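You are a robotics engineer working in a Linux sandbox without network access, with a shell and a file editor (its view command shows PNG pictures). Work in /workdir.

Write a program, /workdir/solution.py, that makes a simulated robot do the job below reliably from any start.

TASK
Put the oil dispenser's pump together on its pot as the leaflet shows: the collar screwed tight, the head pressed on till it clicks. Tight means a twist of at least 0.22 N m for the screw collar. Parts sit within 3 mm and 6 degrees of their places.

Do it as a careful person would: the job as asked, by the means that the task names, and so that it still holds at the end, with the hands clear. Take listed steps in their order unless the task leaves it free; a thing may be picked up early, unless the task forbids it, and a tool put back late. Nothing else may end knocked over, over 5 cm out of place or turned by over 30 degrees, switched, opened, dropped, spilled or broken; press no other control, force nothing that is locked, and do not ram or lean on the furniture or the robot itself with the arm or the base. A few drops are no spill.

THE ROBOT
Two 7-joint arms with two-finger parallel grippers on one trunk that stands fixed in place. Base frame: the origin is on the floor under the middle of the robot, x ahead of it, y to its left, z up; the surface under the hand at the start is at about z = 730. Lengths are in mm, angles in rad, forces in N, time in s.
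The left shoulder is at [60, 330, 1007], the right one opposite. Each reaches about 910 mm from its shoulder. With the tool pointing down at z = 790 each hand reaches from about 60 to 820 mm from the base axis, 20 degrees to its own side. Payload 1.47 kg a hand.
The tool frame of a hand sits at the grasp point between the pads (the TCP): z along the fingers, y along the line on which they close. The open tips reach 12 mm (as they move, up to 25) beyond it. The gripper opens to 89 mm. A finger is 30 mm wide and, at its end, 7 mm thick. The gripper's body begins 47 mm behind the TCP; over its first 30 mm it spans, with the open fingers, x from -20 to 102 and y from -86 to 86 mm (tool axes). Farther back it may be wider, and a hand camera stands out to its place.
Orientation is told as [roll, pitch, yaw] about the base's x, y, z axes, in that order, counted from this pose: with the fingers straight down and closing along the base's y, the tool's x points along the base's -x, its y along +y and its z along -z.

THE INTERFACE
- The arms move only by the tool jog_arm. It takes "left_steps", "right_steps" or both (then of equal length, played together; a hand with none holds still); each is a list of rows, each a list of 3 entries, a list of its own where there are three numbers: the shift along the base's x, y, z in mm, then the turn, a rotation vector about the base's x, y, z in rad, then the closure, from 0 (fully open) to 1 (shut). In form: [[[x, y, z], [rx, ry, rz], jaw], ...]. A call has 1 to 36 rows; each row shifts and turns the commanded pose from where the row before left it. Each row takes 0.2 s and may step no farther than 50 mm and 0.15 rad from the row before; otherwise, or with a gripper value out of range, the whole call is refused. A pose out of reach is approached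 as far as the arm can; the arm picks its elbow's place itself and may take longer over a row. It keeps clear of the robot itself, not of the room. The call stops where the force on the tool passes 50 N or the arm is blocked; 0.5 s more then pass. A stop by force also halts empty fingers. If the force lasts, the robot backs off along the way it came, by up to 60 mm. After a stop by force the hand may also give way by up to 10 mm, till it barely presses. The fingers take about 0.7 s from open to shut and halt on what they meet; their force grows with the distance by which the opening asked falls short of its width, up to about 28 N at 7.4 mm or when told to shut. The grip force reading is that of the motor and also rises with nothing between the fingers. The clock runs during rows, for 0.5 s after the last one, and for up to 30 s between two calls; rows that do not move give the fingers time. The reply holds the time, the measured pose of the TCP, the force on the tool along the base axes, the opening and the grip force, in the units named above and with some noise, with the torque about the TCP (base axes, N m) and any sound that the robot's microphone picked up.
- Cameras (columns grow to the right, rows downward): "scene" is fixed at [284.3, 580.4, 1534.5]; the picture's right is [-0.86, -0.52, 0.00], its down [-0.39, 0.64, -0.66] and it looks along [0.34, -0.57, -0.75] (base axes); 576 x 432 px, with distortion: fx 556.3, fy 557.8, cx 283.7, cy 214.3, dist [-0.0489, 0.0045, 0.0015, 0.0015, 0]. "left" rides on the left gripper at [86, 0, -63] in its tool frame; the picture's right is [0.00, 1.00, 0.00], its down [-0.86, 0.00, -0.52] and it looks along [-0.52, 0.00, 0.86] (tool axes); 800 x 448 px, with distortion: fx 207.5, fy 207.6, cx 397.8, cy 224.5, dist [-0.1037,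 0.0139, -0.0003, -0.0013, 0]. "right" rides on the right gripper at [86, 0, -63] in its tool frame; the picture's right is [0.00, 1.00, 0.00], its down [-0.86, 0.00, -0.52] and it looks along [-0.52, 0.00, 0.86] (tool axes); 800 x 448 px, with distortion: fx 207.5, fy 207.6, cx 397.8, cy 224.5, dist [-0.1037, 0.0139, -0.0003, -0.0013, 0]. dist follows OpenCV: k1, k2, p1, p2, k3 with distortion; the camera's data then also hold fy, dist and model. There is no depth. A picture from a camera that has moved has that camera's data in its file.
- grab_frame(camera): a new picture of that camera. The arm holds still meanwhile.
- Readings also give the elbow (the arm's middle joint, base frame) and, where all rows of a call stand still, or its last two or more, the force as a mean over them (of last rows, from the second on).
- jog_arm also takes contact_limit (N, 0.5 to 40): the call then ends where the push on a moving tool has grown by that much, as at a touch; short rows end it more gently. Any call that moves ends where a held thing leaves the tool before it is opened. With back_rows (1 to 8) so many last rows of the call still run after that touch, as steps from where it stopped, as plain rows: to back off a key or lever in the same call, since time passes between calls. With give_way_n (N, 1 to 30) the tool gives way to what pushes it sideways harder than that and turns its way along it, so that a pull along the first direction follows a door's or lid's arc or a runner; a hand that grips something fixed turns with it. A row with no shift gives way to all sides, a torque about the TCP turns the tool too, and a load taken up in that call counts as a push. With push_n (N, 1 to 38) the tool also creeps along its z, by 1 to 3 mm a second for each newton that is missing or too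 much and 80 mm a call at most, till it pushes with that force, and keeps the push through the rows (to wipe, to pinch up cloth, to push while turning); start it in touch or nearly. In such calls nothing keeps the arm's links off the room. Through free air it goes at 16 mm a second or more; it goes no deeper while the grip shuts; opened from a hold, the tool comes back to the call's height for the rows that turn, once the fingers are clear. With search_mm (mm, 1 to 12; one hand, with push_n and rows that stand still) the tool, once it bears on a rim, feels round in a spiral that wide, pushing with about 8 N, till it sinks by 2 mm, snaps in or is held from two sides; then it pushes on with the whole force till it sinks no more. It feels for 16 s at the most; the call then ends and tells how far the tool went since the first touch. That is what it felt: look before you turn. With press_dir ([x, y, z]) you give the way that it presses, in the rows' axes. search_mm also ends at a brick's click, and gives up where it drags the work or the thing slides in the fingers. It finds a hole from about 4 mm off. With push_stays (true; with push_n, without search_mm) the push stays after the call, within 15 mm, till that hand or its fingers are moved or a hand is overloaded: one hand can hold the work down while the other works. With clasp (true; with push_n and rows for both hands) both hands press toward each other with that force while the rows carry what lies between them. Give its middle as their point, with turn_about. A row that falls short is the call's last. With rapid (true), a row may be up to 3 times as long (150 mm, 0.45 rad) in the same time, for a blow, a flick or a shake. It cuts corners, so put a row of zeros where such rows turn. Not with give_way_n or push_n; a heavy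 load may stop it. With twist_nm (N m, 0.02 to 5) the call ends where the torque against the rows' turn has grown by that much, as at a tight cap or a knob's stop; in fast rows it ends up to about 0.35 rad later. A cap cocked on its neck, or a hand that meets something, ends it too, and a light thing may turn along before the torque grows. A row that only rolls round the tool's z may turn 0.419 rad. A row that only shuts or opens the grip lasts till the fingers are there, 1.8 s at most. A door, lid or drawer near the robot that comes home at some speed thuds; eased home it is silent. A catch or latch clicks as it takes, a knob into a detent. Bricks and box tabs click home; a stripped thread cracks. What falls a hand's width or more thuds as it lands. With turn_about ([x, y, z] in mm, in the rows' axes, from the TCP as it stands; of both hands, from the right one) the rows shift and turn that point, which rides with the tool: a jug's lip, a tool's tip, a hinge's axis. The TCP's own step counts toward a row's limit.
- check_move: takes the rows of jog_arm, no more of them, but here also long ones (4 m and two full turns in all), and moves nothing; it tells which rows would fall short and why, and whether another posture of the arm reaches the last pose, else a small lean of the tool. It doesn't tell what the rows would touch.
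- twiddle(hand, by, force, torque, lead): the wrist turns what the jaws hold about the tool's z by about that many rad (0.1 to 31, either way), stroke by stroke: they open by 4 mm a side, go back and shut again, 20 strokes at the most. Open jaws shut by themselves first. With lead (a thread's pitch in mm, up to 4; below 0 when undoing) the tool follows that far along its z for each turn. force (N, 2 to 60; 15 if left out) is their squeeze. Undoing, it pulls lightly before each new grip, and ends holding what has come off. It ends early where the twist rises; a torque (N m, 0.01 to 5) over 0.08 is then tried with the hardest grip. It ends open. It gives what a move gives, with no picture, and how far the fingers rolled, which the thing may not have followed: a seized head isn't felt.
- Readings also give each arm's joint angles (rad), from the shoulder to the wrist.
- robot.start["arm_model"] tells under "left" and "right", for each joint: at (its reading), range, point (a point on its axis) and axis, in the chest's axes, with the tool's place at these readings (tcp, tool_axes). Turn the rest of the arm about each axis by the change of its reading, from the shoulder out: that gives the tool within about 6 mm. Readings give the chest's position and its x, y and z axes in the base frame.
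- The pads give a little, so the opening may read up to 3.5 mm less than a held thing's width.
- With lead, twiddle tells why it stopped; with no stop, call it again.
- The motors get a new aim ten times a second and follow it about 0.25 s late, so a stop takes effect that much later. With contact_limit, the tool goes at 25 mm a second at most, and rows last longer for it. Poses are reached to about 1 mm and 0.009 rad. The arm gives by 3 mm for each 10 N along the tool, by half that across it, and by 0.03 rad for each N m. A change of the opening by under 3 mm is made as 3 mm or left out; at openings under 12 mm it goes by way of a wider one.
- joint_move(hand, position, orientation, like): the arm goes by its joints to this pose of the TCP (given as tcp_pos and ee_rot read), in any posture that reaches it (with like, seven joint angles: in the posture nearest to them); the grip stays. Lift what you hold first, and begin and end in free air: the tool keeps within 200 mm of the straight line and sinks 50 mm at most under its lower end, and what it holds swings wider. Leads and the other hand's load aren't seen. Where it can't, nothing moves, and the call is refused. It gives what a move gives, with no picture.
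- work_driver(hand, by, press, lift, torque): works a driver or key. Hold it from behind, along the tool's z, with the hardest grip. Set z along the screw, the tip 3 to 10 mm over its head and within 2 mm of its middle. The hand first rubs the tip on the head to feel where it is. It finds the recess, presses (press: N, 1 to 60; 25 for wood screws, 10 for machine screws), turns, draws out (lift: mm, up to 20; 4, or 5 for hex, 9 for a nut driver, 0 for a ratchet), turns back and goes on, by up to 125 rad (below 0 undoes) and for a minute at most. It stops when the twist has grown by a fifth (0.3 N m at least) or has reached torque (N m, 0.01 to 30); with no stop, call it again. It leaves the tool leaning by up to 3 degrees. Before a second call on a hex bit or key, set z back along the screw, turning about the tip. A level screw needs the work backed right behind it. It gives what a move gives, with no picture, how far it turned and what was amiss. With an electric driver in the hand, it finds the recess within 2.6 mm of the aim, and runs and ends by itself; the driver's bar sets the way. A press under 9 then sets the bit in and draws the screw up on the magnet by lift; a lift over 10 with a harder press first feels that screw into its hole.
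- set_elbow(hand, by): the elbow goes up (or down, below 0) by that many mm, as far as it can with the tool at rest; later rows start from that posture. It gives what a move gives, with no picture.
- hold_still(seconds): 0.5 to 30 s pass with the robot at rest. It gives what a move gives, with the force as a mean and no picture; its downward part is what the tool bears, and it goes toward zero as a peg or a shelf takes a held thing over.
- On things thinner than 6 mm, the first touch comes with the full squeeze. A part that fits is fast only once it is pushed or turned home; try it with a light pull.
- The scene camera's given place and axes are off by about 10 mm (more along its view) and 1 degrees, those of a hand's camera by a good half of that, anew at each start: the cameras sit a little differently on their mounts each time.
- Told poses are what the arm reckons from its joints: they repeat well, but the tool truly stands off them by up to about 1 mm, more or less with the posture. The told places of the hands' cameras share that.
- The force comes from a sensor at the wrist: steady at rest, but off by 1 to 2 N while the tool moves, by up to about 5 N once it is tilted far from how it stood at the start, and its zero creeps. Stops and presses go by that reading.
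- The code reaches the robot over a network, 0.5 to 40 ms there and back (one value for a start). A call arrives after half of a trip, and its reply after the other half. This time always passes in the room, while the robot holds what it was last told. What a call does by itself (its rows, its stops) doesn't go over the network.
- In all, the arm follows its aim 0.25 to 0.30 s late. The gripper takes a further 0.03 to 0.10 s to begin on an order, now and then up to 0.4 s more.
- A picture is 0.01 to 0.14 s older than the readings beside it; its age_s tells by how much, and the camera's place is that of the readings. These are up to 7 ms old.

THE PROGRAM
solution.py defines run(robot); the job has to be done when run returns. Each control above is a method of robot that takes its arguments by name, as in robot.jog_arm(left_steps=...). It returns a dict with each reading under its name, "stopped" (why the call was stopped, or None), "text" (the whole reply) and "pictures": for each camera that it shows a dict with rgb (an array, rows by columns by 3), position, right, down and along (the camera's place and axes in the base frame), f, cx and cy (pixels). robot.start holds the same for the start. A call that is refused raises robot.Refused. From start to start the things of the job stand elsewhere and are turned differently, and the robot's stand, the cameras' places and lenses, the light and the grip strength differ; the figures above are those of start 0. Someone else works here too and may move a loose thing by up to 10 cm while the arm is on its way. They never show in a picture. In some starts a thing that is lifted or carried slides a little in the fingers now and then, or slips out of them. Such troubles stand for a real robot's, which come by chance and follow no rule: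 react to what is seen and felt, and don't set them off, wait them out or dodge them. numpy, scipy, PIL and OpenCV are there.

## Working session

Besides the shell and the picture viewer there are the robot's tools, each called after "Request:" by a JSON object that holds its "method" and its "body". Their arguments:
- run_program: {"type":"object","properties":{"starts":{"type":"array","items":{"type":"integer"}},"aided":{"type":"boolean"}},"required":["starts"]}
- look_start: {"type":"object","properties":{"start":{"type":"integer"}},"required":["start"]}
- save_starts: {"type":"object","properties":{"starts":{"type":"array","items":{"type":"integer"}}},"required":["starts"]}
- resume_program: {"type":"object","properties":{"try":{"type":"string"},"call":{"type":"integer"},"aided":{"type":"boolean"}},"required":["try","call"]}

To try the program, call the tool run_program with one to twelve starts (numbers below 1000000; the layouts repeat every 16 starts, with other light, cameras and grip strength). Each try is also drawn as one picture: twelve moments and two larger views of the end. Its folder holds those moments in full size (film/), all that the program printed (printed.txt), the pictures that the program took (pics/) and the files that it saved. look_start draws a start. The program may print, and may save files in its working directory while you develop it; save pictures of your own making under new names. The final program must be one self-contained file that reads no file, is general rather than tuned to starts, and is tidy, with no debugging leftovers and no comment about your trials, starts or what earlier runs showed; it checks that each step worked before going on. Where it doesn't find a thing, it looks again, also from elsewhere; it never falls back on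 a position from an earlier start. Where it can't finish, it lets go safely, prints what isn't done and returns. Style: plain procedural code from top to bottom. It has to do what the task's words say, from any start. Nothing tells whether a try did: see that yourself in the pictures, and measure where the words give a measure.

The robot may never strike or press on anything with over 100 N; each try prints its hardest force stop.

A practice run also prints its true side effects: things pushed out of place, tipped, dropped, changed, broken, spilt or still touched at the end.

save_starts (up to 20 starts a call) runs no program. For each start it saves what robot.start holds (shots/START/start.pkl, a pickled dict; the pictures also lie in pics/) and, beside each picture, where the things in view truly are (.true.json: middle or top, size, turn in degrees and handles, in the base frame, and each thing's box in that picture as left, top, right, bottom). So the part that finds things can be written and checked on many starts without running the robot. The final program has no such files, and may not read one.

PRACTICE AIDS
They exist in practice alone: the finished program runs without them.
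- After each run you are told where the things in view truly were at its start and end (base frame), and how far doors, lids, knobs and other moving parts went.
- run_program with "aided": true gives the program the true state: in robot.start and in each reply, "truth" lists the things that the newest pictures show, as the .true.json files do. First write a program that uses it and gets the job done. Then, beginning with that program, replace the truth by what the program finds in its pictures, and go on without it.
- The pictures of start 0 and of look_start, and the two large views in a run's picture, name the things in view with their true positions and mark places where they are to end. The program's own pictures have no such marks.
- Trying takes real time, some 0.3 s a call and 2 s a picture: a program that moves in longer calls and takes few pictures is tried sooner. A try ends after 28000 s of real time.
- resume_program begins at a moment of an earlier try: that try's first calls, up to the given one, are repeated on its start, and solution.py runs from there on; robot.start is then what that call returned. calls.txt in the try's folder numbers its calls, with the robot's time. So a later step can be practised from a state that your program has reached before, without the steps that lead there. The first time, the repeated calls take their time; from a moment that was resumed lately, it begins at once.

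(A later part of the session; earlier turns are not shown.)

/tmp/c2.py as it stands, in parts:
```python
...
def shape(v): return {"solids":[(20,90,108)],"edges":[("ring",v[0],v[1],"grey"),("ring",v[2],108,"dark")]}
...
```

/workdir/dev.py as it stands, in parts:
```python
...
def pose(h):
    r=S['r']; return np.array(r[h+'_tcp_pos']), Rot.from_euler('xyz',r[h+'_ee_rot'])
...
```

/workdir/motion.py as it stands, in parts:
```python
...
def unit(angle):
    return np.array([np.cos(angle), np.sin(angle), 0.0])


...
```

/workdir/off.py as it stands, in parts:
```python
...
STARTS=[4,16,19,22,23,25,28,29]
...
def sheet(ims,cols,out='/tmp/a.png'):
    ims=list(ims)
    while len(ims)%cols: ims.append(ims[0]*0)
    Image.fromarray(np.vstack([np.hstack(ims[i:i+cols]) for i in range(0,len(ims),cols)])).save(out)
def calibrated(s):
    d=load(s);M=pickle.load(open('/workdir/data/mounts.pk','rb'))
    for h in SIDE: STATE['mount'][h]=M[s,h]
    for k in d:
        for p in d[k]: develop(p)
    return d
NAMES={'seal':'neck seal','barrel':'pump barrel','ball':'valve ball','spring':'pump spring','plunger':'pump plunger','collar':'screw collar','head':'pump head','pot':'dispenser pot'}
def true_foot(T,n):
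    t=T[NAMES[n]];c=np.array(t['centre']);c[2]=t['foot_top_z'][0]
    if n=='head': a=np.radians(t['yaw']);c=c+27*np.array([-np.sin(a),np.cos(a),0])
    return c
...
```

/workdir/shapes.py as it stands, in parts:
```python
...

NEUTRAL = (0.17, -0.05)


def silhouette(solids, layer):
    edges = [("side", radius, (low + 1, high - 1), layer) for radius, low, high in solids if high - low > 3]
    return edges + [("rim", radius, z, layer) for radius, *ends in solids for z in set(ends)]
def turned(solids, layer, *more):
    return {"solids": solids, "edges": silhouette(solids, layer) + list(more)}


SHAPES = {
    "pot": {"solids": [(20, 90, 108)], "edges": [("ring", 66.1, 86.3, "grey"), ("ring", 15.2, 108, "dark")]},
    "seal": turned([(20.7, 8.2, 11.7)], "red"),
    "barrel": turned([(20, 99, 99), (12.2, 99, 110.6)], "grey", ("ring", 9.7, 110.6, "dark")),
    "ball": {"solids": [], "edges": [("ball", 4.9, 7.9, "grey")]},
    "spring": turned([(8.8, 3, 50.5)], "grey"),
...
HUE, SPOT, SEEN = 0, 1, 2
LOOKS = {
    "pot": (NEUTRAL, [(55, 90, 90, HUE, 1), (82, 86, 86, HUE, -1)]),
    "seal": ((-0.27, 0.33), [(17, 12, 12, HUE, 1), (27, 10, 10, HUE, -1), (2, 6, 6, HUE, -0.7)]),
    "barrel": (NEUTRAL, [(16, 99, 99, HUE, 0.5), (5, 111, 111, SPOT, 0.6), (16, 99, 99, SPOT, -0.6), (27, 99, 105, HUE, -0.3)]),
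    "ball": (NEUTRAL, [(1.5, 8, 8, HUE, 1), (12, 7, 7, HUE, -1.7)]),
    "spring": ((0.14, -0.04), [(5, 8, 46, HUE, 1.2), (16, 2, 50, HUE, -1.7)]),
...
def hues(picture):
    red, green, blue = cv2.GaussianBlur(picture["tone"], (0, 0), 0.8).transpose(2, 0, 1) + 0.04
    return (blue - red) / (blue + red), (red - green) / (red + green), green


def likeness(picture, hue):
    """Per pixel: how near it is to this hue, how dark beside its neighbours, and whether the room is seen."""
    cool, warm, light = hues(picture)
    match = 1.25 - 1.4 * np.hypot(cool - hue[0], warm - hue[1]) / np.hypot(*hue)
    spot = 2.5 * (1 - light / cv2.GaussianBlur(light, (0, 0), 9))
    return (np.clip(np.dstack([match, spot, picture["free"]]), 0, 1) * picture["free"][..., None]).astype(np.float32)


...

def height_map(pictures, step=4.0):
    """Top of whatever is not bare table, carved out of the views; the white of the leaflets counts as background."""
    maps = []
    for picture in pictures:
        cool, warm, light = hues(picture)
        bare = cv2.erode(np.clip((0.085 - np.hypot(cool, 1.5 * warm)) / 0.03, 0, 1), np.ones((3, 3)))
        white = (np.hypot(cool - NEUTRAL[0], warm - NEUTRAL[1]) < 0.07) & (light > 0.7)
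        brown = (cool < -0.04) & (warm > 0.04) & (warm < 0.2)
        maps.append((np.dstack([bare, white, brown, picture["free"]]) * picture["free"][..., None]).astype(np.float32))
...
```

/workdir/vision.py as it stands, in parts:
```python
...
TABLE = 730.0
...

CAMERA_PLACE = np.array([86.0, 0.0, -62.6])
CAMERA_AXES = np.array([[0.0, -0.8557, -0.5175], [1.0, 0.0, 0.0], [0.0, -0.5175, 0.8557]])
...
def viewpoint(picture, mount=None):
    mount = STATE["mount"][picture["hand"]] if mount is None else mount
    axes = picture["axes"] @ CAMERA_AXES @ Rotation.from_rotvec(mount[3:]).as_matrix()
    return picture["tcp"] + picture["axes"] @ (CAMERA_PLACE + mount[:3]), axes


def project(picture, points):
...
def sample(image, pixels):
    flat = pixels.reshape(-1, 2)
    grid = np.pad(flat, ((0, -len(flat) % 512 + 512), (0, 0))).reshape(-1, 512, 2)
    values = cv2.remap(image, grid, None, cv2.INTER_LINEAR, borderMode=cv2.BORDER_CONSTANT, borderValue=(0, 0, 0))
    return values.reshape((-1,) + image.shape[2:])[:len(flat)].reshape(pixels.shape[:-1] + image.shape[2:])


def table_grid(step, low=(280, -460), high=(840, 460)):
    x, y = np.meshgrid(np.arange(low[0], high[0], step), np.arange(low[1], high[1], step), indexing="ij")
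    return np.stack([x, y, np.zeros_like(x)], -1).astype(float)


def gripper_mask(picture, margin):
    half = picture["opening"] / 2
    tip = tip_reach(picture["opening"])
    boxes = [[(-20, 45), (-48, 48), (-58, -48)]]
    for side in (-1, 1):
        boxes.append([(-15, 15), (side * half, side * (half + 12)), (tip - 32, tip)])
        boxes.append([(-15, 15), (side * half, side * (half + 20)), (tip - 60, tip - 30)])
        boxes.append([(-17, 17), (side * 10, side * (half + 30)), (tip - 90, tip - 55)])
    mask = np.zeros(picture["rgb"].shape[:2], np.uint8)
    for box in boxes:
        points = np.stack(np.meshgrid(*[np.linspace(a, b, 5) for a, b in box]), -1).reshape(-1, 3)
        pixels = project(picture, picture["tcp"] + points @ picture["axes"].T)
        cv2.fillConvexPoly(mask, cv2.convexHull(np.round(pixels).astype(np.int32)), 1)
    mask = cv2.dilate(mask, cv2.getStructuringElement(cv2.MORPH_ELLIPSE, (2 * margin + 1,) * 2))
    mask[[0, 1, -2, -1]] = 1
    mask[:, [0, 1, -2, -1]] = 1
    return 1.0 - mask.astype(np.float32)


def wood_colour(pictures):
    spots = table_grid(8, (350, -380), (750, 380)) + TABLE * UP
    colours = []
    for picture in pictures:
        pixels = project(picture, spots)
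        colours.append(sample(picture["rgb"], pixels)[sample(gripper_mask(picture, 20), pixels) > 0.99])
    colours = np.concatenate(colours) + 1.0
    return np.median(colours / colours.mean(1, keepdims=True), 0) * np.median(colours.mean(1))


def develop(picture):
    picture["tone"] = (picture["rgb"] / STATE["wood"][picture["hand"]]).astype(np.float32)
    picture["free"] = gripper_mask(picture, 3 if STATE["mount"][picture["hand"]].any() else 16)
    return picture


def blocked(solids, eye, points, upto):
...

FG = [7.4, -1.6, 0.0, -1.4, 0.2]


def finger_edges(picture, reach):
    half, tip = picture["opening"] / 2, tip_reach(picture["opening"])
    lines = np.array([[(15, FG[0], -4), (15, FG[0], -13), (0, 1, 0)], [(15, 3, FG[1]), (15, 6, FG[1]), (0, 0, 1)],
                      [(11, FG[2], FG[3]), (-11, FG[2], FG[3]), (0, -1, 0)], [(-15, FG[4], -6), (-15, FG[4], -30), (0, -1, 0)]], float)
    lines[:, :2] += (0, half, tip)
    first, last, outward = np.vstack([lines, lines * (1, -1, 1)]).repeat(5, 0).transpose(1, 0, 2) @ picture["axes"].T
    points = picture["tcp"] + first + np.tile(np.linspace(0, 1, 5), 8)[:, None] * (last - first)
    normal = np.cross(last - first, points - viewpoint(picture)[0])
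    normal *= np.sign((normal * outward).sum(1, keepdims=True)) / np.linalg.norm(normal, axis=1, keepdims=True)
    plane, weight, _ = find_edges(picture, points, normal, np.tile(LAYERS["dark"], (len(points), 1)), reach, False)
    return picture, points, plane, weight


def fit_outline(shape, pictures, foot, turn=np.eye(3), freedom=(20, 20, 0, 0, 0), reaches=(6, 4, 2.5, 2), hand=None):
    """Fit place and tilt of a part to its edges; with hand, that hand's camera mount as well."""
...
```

View /tmp/a.png

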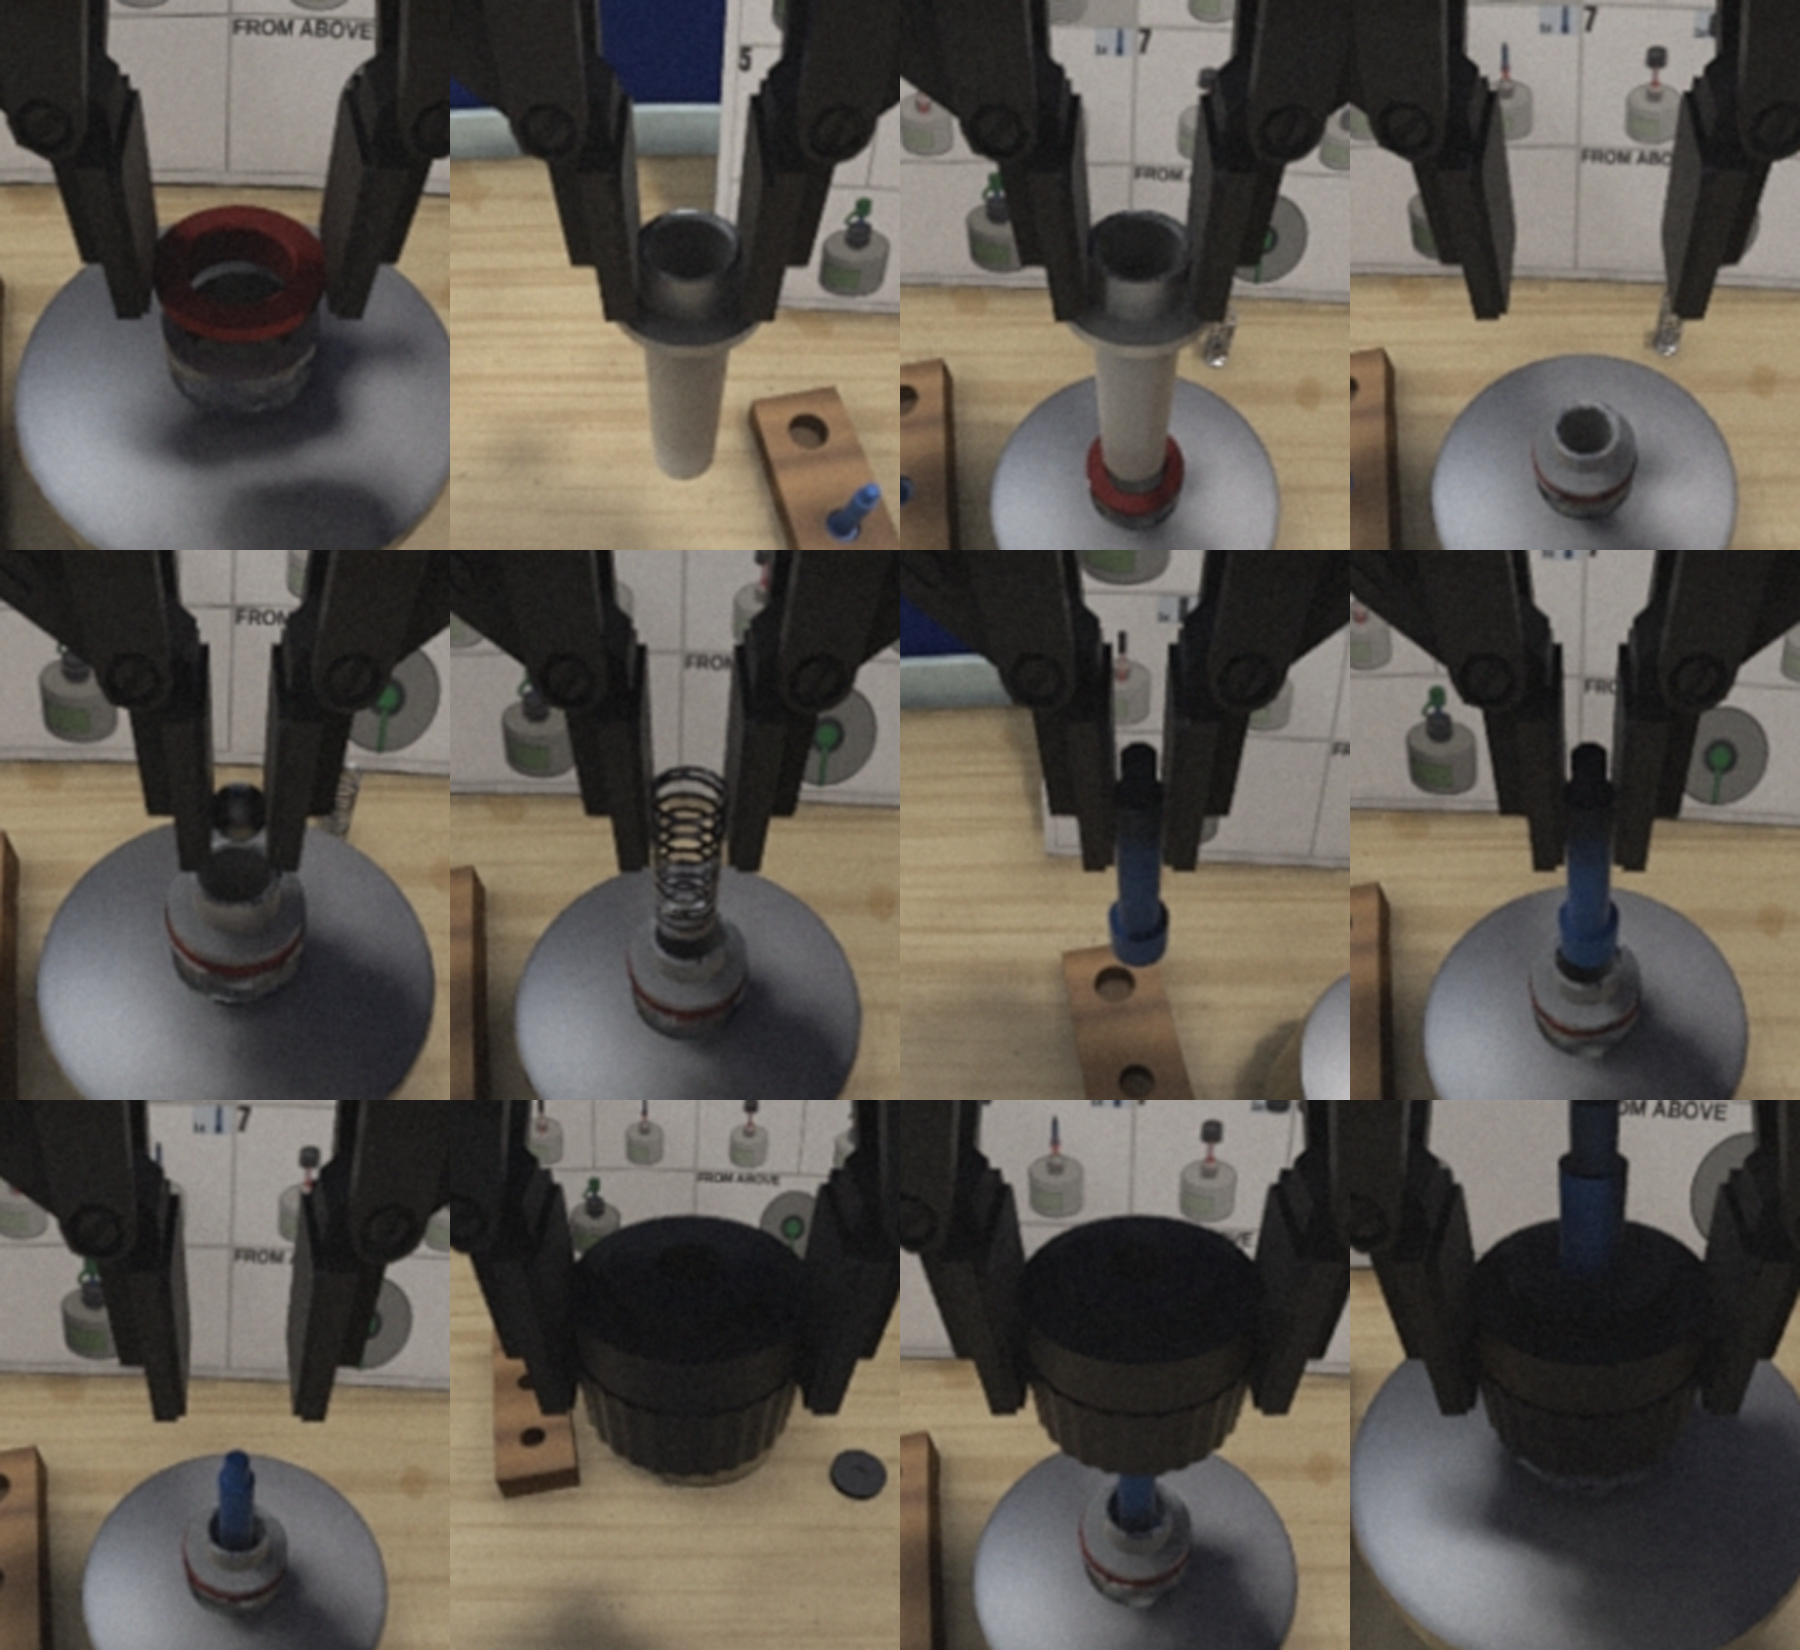

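```bash
cd /workdir && cat > /tmp/l1.py <<'E'
from off import *
from shapes import *
ims=[]
for s in [4,16,22,29]:
    d=calibrated(s);T=d['calib'][-1]['T'];c=true_foot(T,'pot');yaw=np.radians(T['dispenser pot']['yaw'])-np.pi/2
    ps=d['survey']+d['calib']
    def q(p):
        v=viewpoint(p)[0]-c-68*unit(yaw)-50*UP;return (v@unit(yaw))/(v@v)*sample(p['free'],project(p,(c+68*unit(yaw)+50*UP)[None]))[0]
    row=[]
    for p in sorted(ps,key=q)[-3:]:
        f=fit_outline(SHAPES['pot'],[p],c)[0]
        a,z=np.meshgrid(np.radians(np.arange(-60,60,.25))+yaw,np.arange(90,0,-.3))
        im=sample(p['rgb'],project(p,f+np.stack([67*np.cos(a),67*np.sin(a),z],-1)));im=np.clip(im*2.,0,255).astype(np.uint8)
        im[:,::40]=[255,255,0];im[::33,:]=[255,255,0];row.append(im)
    h=true_foot(T,'head');yaw=np.radians(T['pump head']['yaw'])-np.pi/2
    p=[p for p in d['close'] if p['part']=='pump head'][0];h=fit_outline(SHAPES['head'],[p for p in d['close'] if p['part']=='pump head'],h)[0]
    u,v=np.meshgrid(np.arange(-20,76,.2),np.arange(-30,30,.2))
    im=sample(p['rgb'],project(p,h+u[...,None]*unit(yaw)+v[...,None]*unit(yaw+np.pi/2)+20*UP));im=np.clip(im*1.5,0,255).astype(np.uint8);im[:,::50]=[255,255,0];im[150]=[255,0,0]
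    ims+=row+[im]
sheet(ims,4)
E
python3 /tmp/l1.py
```

```text
(no output)
```

View /tmp/a.png

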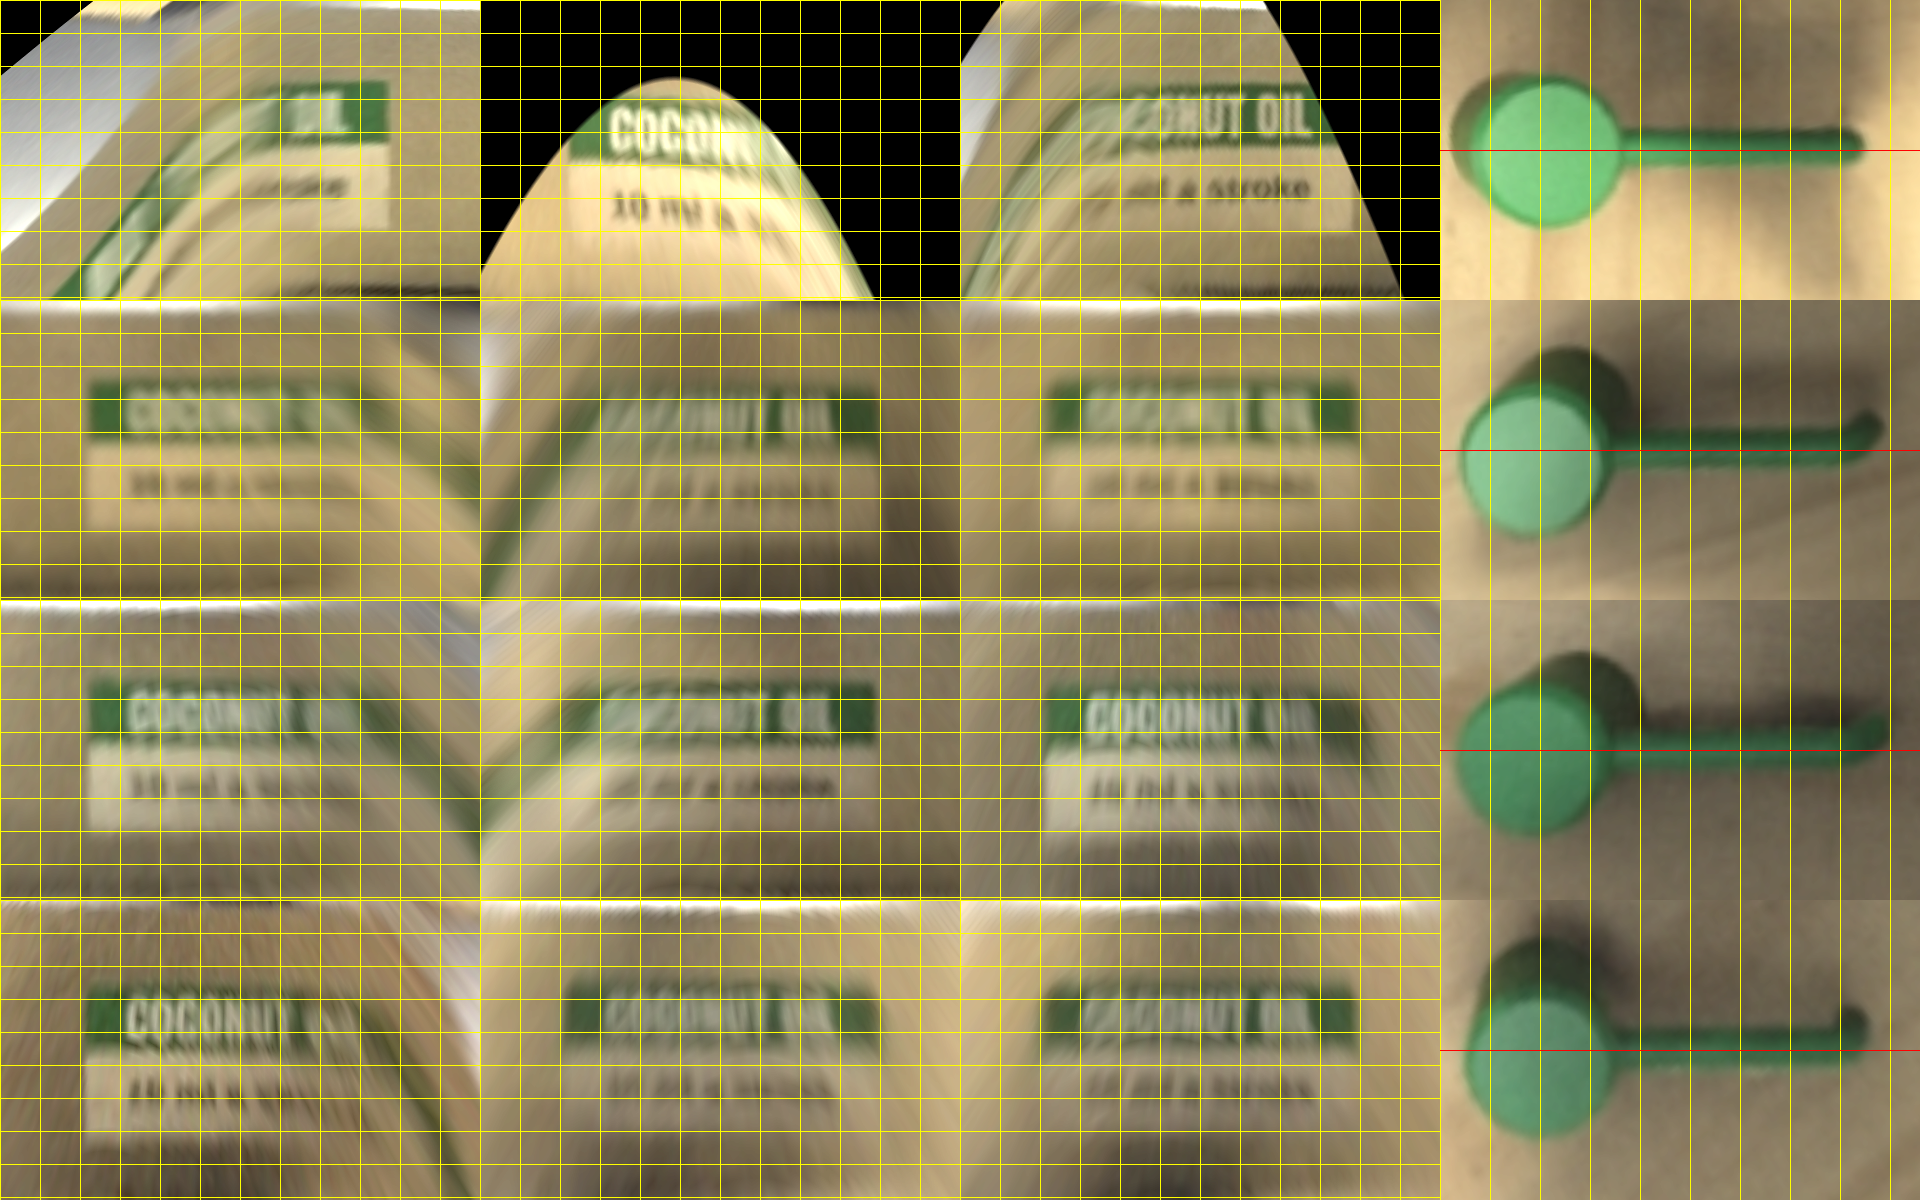

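```bash
cd /workdir && cat > motion.py <<'E'
"""Put the oil dispenser's pump together on its pot.

Both hand cameras survey the table and are calibrated on the pot and on their own fingers. Then seal, barrel,
ball, spring, plunger, collar and head are each measured, picked up, lowered into place by touch and checked.
Lengths are in mm, angles in rad; a part's foot is the middle of its lower end.
"""
import cv2
import numpy as np
from scipy import ndimage
from scipy.spatial.transform import Rotation

SIDE = {"left": 1, "right": -1}
FULL_OPEN = 88.8
LONGEST_STRETCH = 626.0
LEAST_TWIST = 0.42
TOOL_DOWN = np.diag([-1.0, 1.0, -1.0])
UP = np.array([0.0, 0.0, 1.0])
STILL = (np.zeros(3), np.zeros(3))
STATE = {}


# ---------------------------------------------------------------- arms

def unit(angle):
    return np.stack([np.cos(angle), np.sin(angle), np.zeros_like(angle)], -1)


def wrap(angle):
    return (angle + np.pi) % (2 * np.pi) - np.pi


def apart(first, second):
    return np.linalg.norm((first - second)[..., :2], axis=-1)


def shoulder(hand):
    return np.array([60.0, 330.0 * SIDE[hand], 1007.0])


def bearing(hand, point):
    away = np.asarray(point) - shoulder(hand)
    return np.arctan2(away[1], away[0])


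def twisted(hand, point, twist):
    """The yaw of a hand at point whose wrist is wound this far from its stop."""
    return bearing(hand, point) + SIDE[hand] * twist


def nearest_yaw(hand, point, yaw):
    twist = SIDE[hand] * (yaw - bearing(hand, point)) % (2 * np.pi)
    return twisted(hand, point, np.clip(twist, LEAST_TWIST, 2 * np.pi - LEAST_TWIST))


def tool_axes(yaw, lean):
    return Rotation.from_euler("yz", [-lean, yaw]).as_matrix() @ TOOL_DOWN


def tip_reach(width):
    """How far the fingertips stand out beyond the TCP at this opening."""
    return np.sqrt(55.0 ** 2 - ((width - 17.0) / 2) ** 2) - 29.6


def stretch(hand, point, yaw, lean):
    """The span that upper arm and forearm have to bridge for this pose."""
    along = tool_axes(yaw, lean)[:, 2]
    span = np.asarray(point) - 247.0 * along - shoulder(hand)
    rise = span @ along
    return np.hypot(rise, np.sqrt(span @ span - rise ** 2) - 76.0)


def within_reach(hand, point, yaw, lean):
    point = np.array(point, float)
    while stretch(hand, point, yaw, lean) > LONGEST_STRETCH and apart(point, shoulder(hand)) > 300:
        point -= 4 * unit(bearing(hand, point))
    return point


def reading(hand, name):
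    return np.array(STATE["reply"][hand + "_" + name])


def tool_frame(hand):
    turn = Rotation.from_euler("xyz", reading(hand, "ee_rot")).as_matrix()
    return reading(hand, "tcp_pos"), turn @ TOOL_DOWN


def tool_pose(hand):
    point, axes = tool_frame(hand)
    yaw = np.arctan2(-axes[0, 1], axes[1, 1])
    wound = twisted(hand, point, reading(hand, "joint angles")[6] + np.pi)
    return point, wound + wrap(yaw - wound), np.arctan2(axes[:, 2] @ unit(yaw), -axes[2, 2])


def jog(hand, rows, **options):
    """Play rows of (shift, turn); true if they ran to their end."""
    closure = STATE["closure"][hand]
    steps = [[[float(v) for v in shift], [float(v) for v in turn], closure] for shift, turn in rows]
    for first in range(0, len(steps), 36):
        STATE["reply"] = STATE["robot"].jog_arm(**{hand + "_steps": steps[first:first + 36]}, **options)
        if STATE["reply"]["stopped"] or "out of reach" in STATE["reply"]["text"]:
            return False
    return True


def set_jaws(hand, width):
    STATE["closure"][hand] = float(np.clip(1 - width / FULL_OPEN, 0, 1))
    jog(hand, [STILL, STILL])


def shift(hand, offset, step=20.0, **options):
    count = int(np.ceil(np.linalg.norm(offset) / step + 1e-6))
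    return jog(hand, [(offset / count, np.zeros(3))] * count + [STILL], **options)


def move(hand, point, yaw, lean=0.0, step=35.0, **options):
    start, yaw0, lean0 = tool_pose(hand)
    twist0, twist1 = yaw0 - bearing(hand, start), yaw - bearing(hand, point)
    turn = abs(twist1 - twist0) + abs(yaw - yaw0 - twist1 + twist0) + abs(lean - lean0)
    count = int(max(1, np.ceil(np.linalg.norm(point - start) / step), np.ceil(turn / 0.12)))
    rows, last, last_axes = [], start, tool_frame(hand)[1]
    for share in np.arange(1, count + 1) / count:
        here = start + share * (point - start)
        axes = tool_axes(bearing(hand, here) + twist0 + share * (twist1 - twist0), lean0 + share * (lean - lean0))
        rows.append((here - last, Rotation.from_matrix(axes @ last_axes.T).as_rotvec()))
        last, last_axes = here, axes
    return jog(hand, rows + [STILL, STILL], **options)
E
python3 - <<'E'
s=open('vision.py').read()
s=s.replace('''FG = [7.4, -1.6, 0.0, -1.4, 0.2]


''','')
s=s.replace('''    lines = np.array([[(15, FG[0], -4), (15, FG[0], -13), (0, 1, 0)], [(15, 3, FG[1]), (15, 6, FG[1]), (0, 0, 1)],
                      [(11, FG[2], FG[3]), (-11, FG[2], FG[3]), (0, -1, 0)], [(-15, FG[4], -6), (-15, FG[4], -30), (0, -1, 0)]], float)
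    lines[:, :2] += (0, half, tip)
''','''    lines = FINGER_LINES + np.array([(0, half, tip), (0, half, tip), (0, 0, 0)])
''')
s=s.replace('''CAMERA_PLACE =''','''FINGER_LINES = np.array([[(15, 7.4, -4), (15, 7.4, -13), (0, 1, 0)], [(15, 3, -1.6), (15, 6, -1.6), (0, 0, 1)],
                         [(11, 0, -1.4), (-11, 0, -1.4), (0, -1, 0)], [(-15, 0.2, -6), (-15, 0.2, -30), (0, -1, 0)]])
CAMERA_PLACE =''')
a=s.index('def gripper_mask');b=s.index('def wood_colour')
s=s[:a]+'''def room_mask(picture, margin, held=()):
    """1 where the picture shows the room, 0 on the gripper and on the held bodies (points in the tool's axes)."""
    half, tip = picture["opening"] / 2, tip_reach(picture["opening"])
    boxes = [[(-20, 30), (-48, 48), (-58, -48)]]
    for side in (-1, 1):
        boxes.append([(-15, 15), (side * half, side * (half + 9)), (tip - 32, tip - 1)])
        boxes.append([(-15, 15), (side * half, side * (half + 18)), (tip - 60, tip - 33)])
        boxes.append([(-17, 17), (side * (half - 8), side * (half + 30)), (tip - 90, tip - 55)])
    bodies = [np.stack(np.meshgrid(*[np.linspace(*span, 5) for span in box]), -1).reshape(-1, 3) for box in boxes]
    mask = np.zeros(picture["rgb"].shape[:2], np.uint8)
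    for body in bodies + list(held):
        pixels = project(picture, picture["tcp"] + body @ picture["axes"].T)
        cv2.fillConvexPoly(mask, cv2.convexHull(np.round(pixels).astype(np.int32)), 1)
    mask = cv2.dilate(mask, cv2.getStructuringElement(cv2.MORPH_ELLIPSE, (2 * margin + 1,) * 2))
    return np.pad(1.0 - mask[2:-2, 2:-2].astype(np.float32), 2)


'''+s[b:]
s=s.replace('gripper_mask(picture, 20)','room_mask(picture, 24)')
s=s.replace('''def develop(picture):''','''def develop(picture, held=()):''').replace('''gripper_mask(picture, 3 if STATE["mount"][picture["hand"]].any() else 16)''','''room_mask(picture, 3 if STATE["mount"][picture["hand"]].any() else 20, held)''')
open('vision.py','w').write(s)

s=open('shapes.py').read()
s=s.replace('''    "seal": turned(''','''    "lid": {"solids": [(28, 90, 190)], "edges": [("ring", 66.1, 86.3, "grey")]},
    "nib": {"solids": [(3.7, 63, 74.5), (5.9, 0, 63)],
            "edges": [("side", 5.9, (42, 62), "grey"), ("side", 3.7, (66, 73), "grey"), ("rim", 3.7, 74.5, "grey")]},
    "seal": turned(''')
a=s.index('def height_map')
s=s[:a]+'''def mean_over_views(pictures, images, points, weights=None):
    """Mean of the images at the points over the views that see them, and how much was seen."""
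    total, count = 0.0, 0.0
    for number, (picture, image) in enumerate(zip(pictures, images)):
        pixels = project(picture, points)
        weight = sample(picture["free"], pixels) * (1.0 if weights is None else weights[number])
        total, count = total + weight * sample(image.astype(np.float32), pixels), count + weight
    return total / (count + 1e-6), count


def spout_angle(pictures, foot):
    angle = np.radians(np.arange(360))
    points = foot + 20 * UP + np.arange(24, 56, 4)[:, None, None] * unit(angle)
    images = [likeness(picture, LOOKS["head"][0])[..., HUE] for picture in pictures]
    weights = [np.linalg.norm(viewpoint(picture)[0] - foot) ** -3 * 1e7 for picture in pictures]
    green = mean_over_views(pictures, images, points, weights)[0].mean(0)
    best = np.argmax(ndimage.gaussian_filter1d(green, 3, mode="wrap"))
    near = np.arange(-9, 10)
    share = np.maximum(green[(best + near) % 360] - 0.3 * green[best], 0) + 1e-6
    return np.radians(best + near @ share / share.sum())


def label_angle(pictures):
    """Where the middle of the label's green band is on the pot's wall; None if it isn't seen."""
    degrees = np.arange(360)
    outward = unit(np.radians(degrees))
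    points = STATE["places"]["pot"] + 67 * outward + np.array([52, 56, 60])[:, None, None] * UP
    toward = [viewpoint(picture)[0] - points for picture in pictures]
    weights = [np.maximum(200 * (way * outward).sum(2) / (way * way).sum(2) - 0.06, 0) ** 2 for way in toward]
    green, seen = mean_over_views(pictures, [-hues(picture)[1] for picture in pictures], points, weights)
    green, seen = green.mean(0), np.minimum(seen.min(0), 0.02)
    band = np.interp(np.abs((degrees + 180) % 360 - 180), [26, 30, 36.5, 39.5], [0.08, 0.16, 0.16, 0.0])
    gain = [(seen * (green ** 2 - (green - np.roll(band, turn)) ** 2)).sum() for turn in degrees]
    return np.radians(np.argmax(gain)) if max(gain) > 0.001 else None


def footprint(name, grid, margin):
    foot = STATE["places"][name]
    cells = apart(grid, foot) < RADIUS[name] + margin
    if name == "head":
        for length in range(20, 70, 4):
            cells |= apart(grid, foot + length * unit(STATE["spout"])) < 4 + margin
    return cells


def height_map(pictures):
    """Top of all that is neither bare table nor a known part, carved out of the views."""
    maps = []
    for picture in pictures:
        cool, warm, light = hues(picture)
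        bare = cv2.erode(np.clip((0.085 - np.hypot(cool, 1.5 * warm)) / 0.03, 0, 1), np.ones((3, 3)))
        white = (np.hypot(cool - NEUTRAL[0], warm - NEUTRAL[1]) < 0.07) & (light > 0.7)
        brown = (cool < -0.04) & (warm > 0.04) & (warm < 0.2)
        maps.append((np.dstack([bare, white, brown, picture["free"]]) * picture["free"][..., None]).astype(np.float32))

    def shares(points):
        total, pot = np.zeros((len(points), 4)), STATE["places"]["pot"]
        for picture, image in zip(pictures, maps):
            eye = viewpoint(picture)[0]
            seen = (np.linalg.norm(points - eye, axis=1) < 480) & ~blocked([(70, 0, 88)], eye - pot, points - pot, 1)
            total += sample(image, project(picture, points)) * seen[:, None]
        return np.vstack([total[:, :3].T / (total[:, 3] + 0.01), total[:, 3] > 0.5])

    bare, white, brown, seen = shares(MAP.reshape(-1, 3) + 4 * UP).reshape((4,) + MAP.shape[:2])
    taken = (bare < 0.25) & (seen > 0)
    cells = ndimage.binary_dilation(taken, iterations=2)
    height = 10.0 * taken
    for level in np.arange(12, 130, 8):
        above = shares(MAP[cells] + level * UP)
        filled = above[0] + above[1] * (white[cells] < 0.4) < 0.25
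        height[cells] = np.where(filled & (above[3] > 0), level + 6, height[cells])
    for name in STATE["places"]:
        height[footprint(name, MAP, 8 + 0.15 * HEIGHT[name])] = 0
    block = np.zeros_like(taken)
    block[taken] = shares(MAP[taken] + 25 * UP)[2] > 0.5
    block = ndimage.binary_fill_holes(ndimage.binary_closing(block & (brown > 0.4), np.ones((3, 3))))
    block = ndimage.binary_opening(block, np.ones((4, 4))) & (apart(MAP, STATE["places"]["plunger"]) < 115)
    height[ndimage.binary_dilation(block, iterations=7)] = 0
    height[ndimage.binary_dilation(block)] = 27
    board = ndimage.binary_opening(ndimage.binary_fill_holes(taken & (brown < 0.4)), np.ones((9, 25)))
    slope = 8.4 * ndimage.distance_transform_edt(board) + 8
    return np.where(ndimage.binary_dilation(board, iterations=4), slope * ndimage.binary_dilation(board), height)
'''
s=s.replace('''NEUTRAL = (0.17, -0.05)
''','''NEUTRAL = (0.17, -0.05)
MAP = table_grid(4, (300, -540), (920, 470)) + TABLE * UP
RADIUS = {"pot": 68, "seal": 21, "barrel": 20, "ball": 7, "spring": 9, "plunger": 9.5, "collar": 26, "head": 15}
HEIGHT = {"pot": 108, "seal": 12, "barrel": 111, "ball": 14, "spring": 50, "plunger": 75, "collar": 36, "head": 26}
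''')
open('shapes.py','w').write(s)
E
cat > /tmp/l2.py <<'E'
from off import *
from shapes import *
ims=[]
for s in STARTS:
    d=calibrated(s);T=d['calib'][-1]['T'];ps=d['survey']+d['calib']
    STATE['places']={n:true_foot(T,n) for n in NAMES}
    yaw=np.radians(T['dispenser pot']['yaw'])-np.pi/2;hy=np.radians(T['pump head']['yaw'])-np.pi/2
    f=lambda a,b: None if a is None else round(float(np.degrees(wrap(a-b))),1)
    cl=[p for p in d['close'] if p['part']=='pump head']
    STATE['spout']=spout_angle(ps,STATE['places']['head'])
    print(s,T['dispenser pot']['yaw'],f(label_angle(ps),yaw),[f(label_angle([p]),yaw) for p in d['calib'][:8]],'spout',f(STATE['spout'],hy),[f(spout_angle([p],STATE['places']['head']),hy) for p in cl])
    H=height_map(ps)
    im=cv2.applyColorMap(np.clip(H*1.6,0,255).astype(np.uint8),cv2.COLORMAP_TURBO)[...,::-1].repeat(2,0).repeat(2,1).copy()
    for n,t in T.items():
        c=t['centre'];cv2.drawMarker(im,(int(c[1]+542)//2,int(c[0]-298)//2),(255,255,255),cv2.MARKER_CROSS,5)
    ims.append(im[::-1,::-1])
sheet(ims,3)
E
python3 /tmp/l2.py
```

```text
4 105.0 -3.0 [None, None, None, None, None, None, None, None] spout 0.7 [-0.5, -0.0]
16 -96.0 0.0 [1.0, 1.0, None, None, None, None, None, None] spout 0.5 [-0.1, -0.8]
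19 2.0 1.0 [None, None, None, None, None, None, None, None] spout -0.7 [0.4, -0.2]
22 -81.0 0.0 [1.0, 0.0, None, None, None, None, None, None] spout 0.7 [2.5, 2.1]
23 -100.0 0.0 [0.0, 0.0, None, None, None, None, None, None] spout 1.2 [0.3, -0.7]
25 -93.0 0.0 [-1.0, -1.0, None, None, None, None, None, None] spout 0.8 [-0.0, 0.7]
28 -93.0 -1.0 [0.0, 0.0, None, None, None, None, None, None] spout -5.0 [-2.9, -4.0]
29 -80.0 -1.0 [0.0, -1.0, None, None, None, None, None, None] spout -0.9 [-1.0, -1.1]
```

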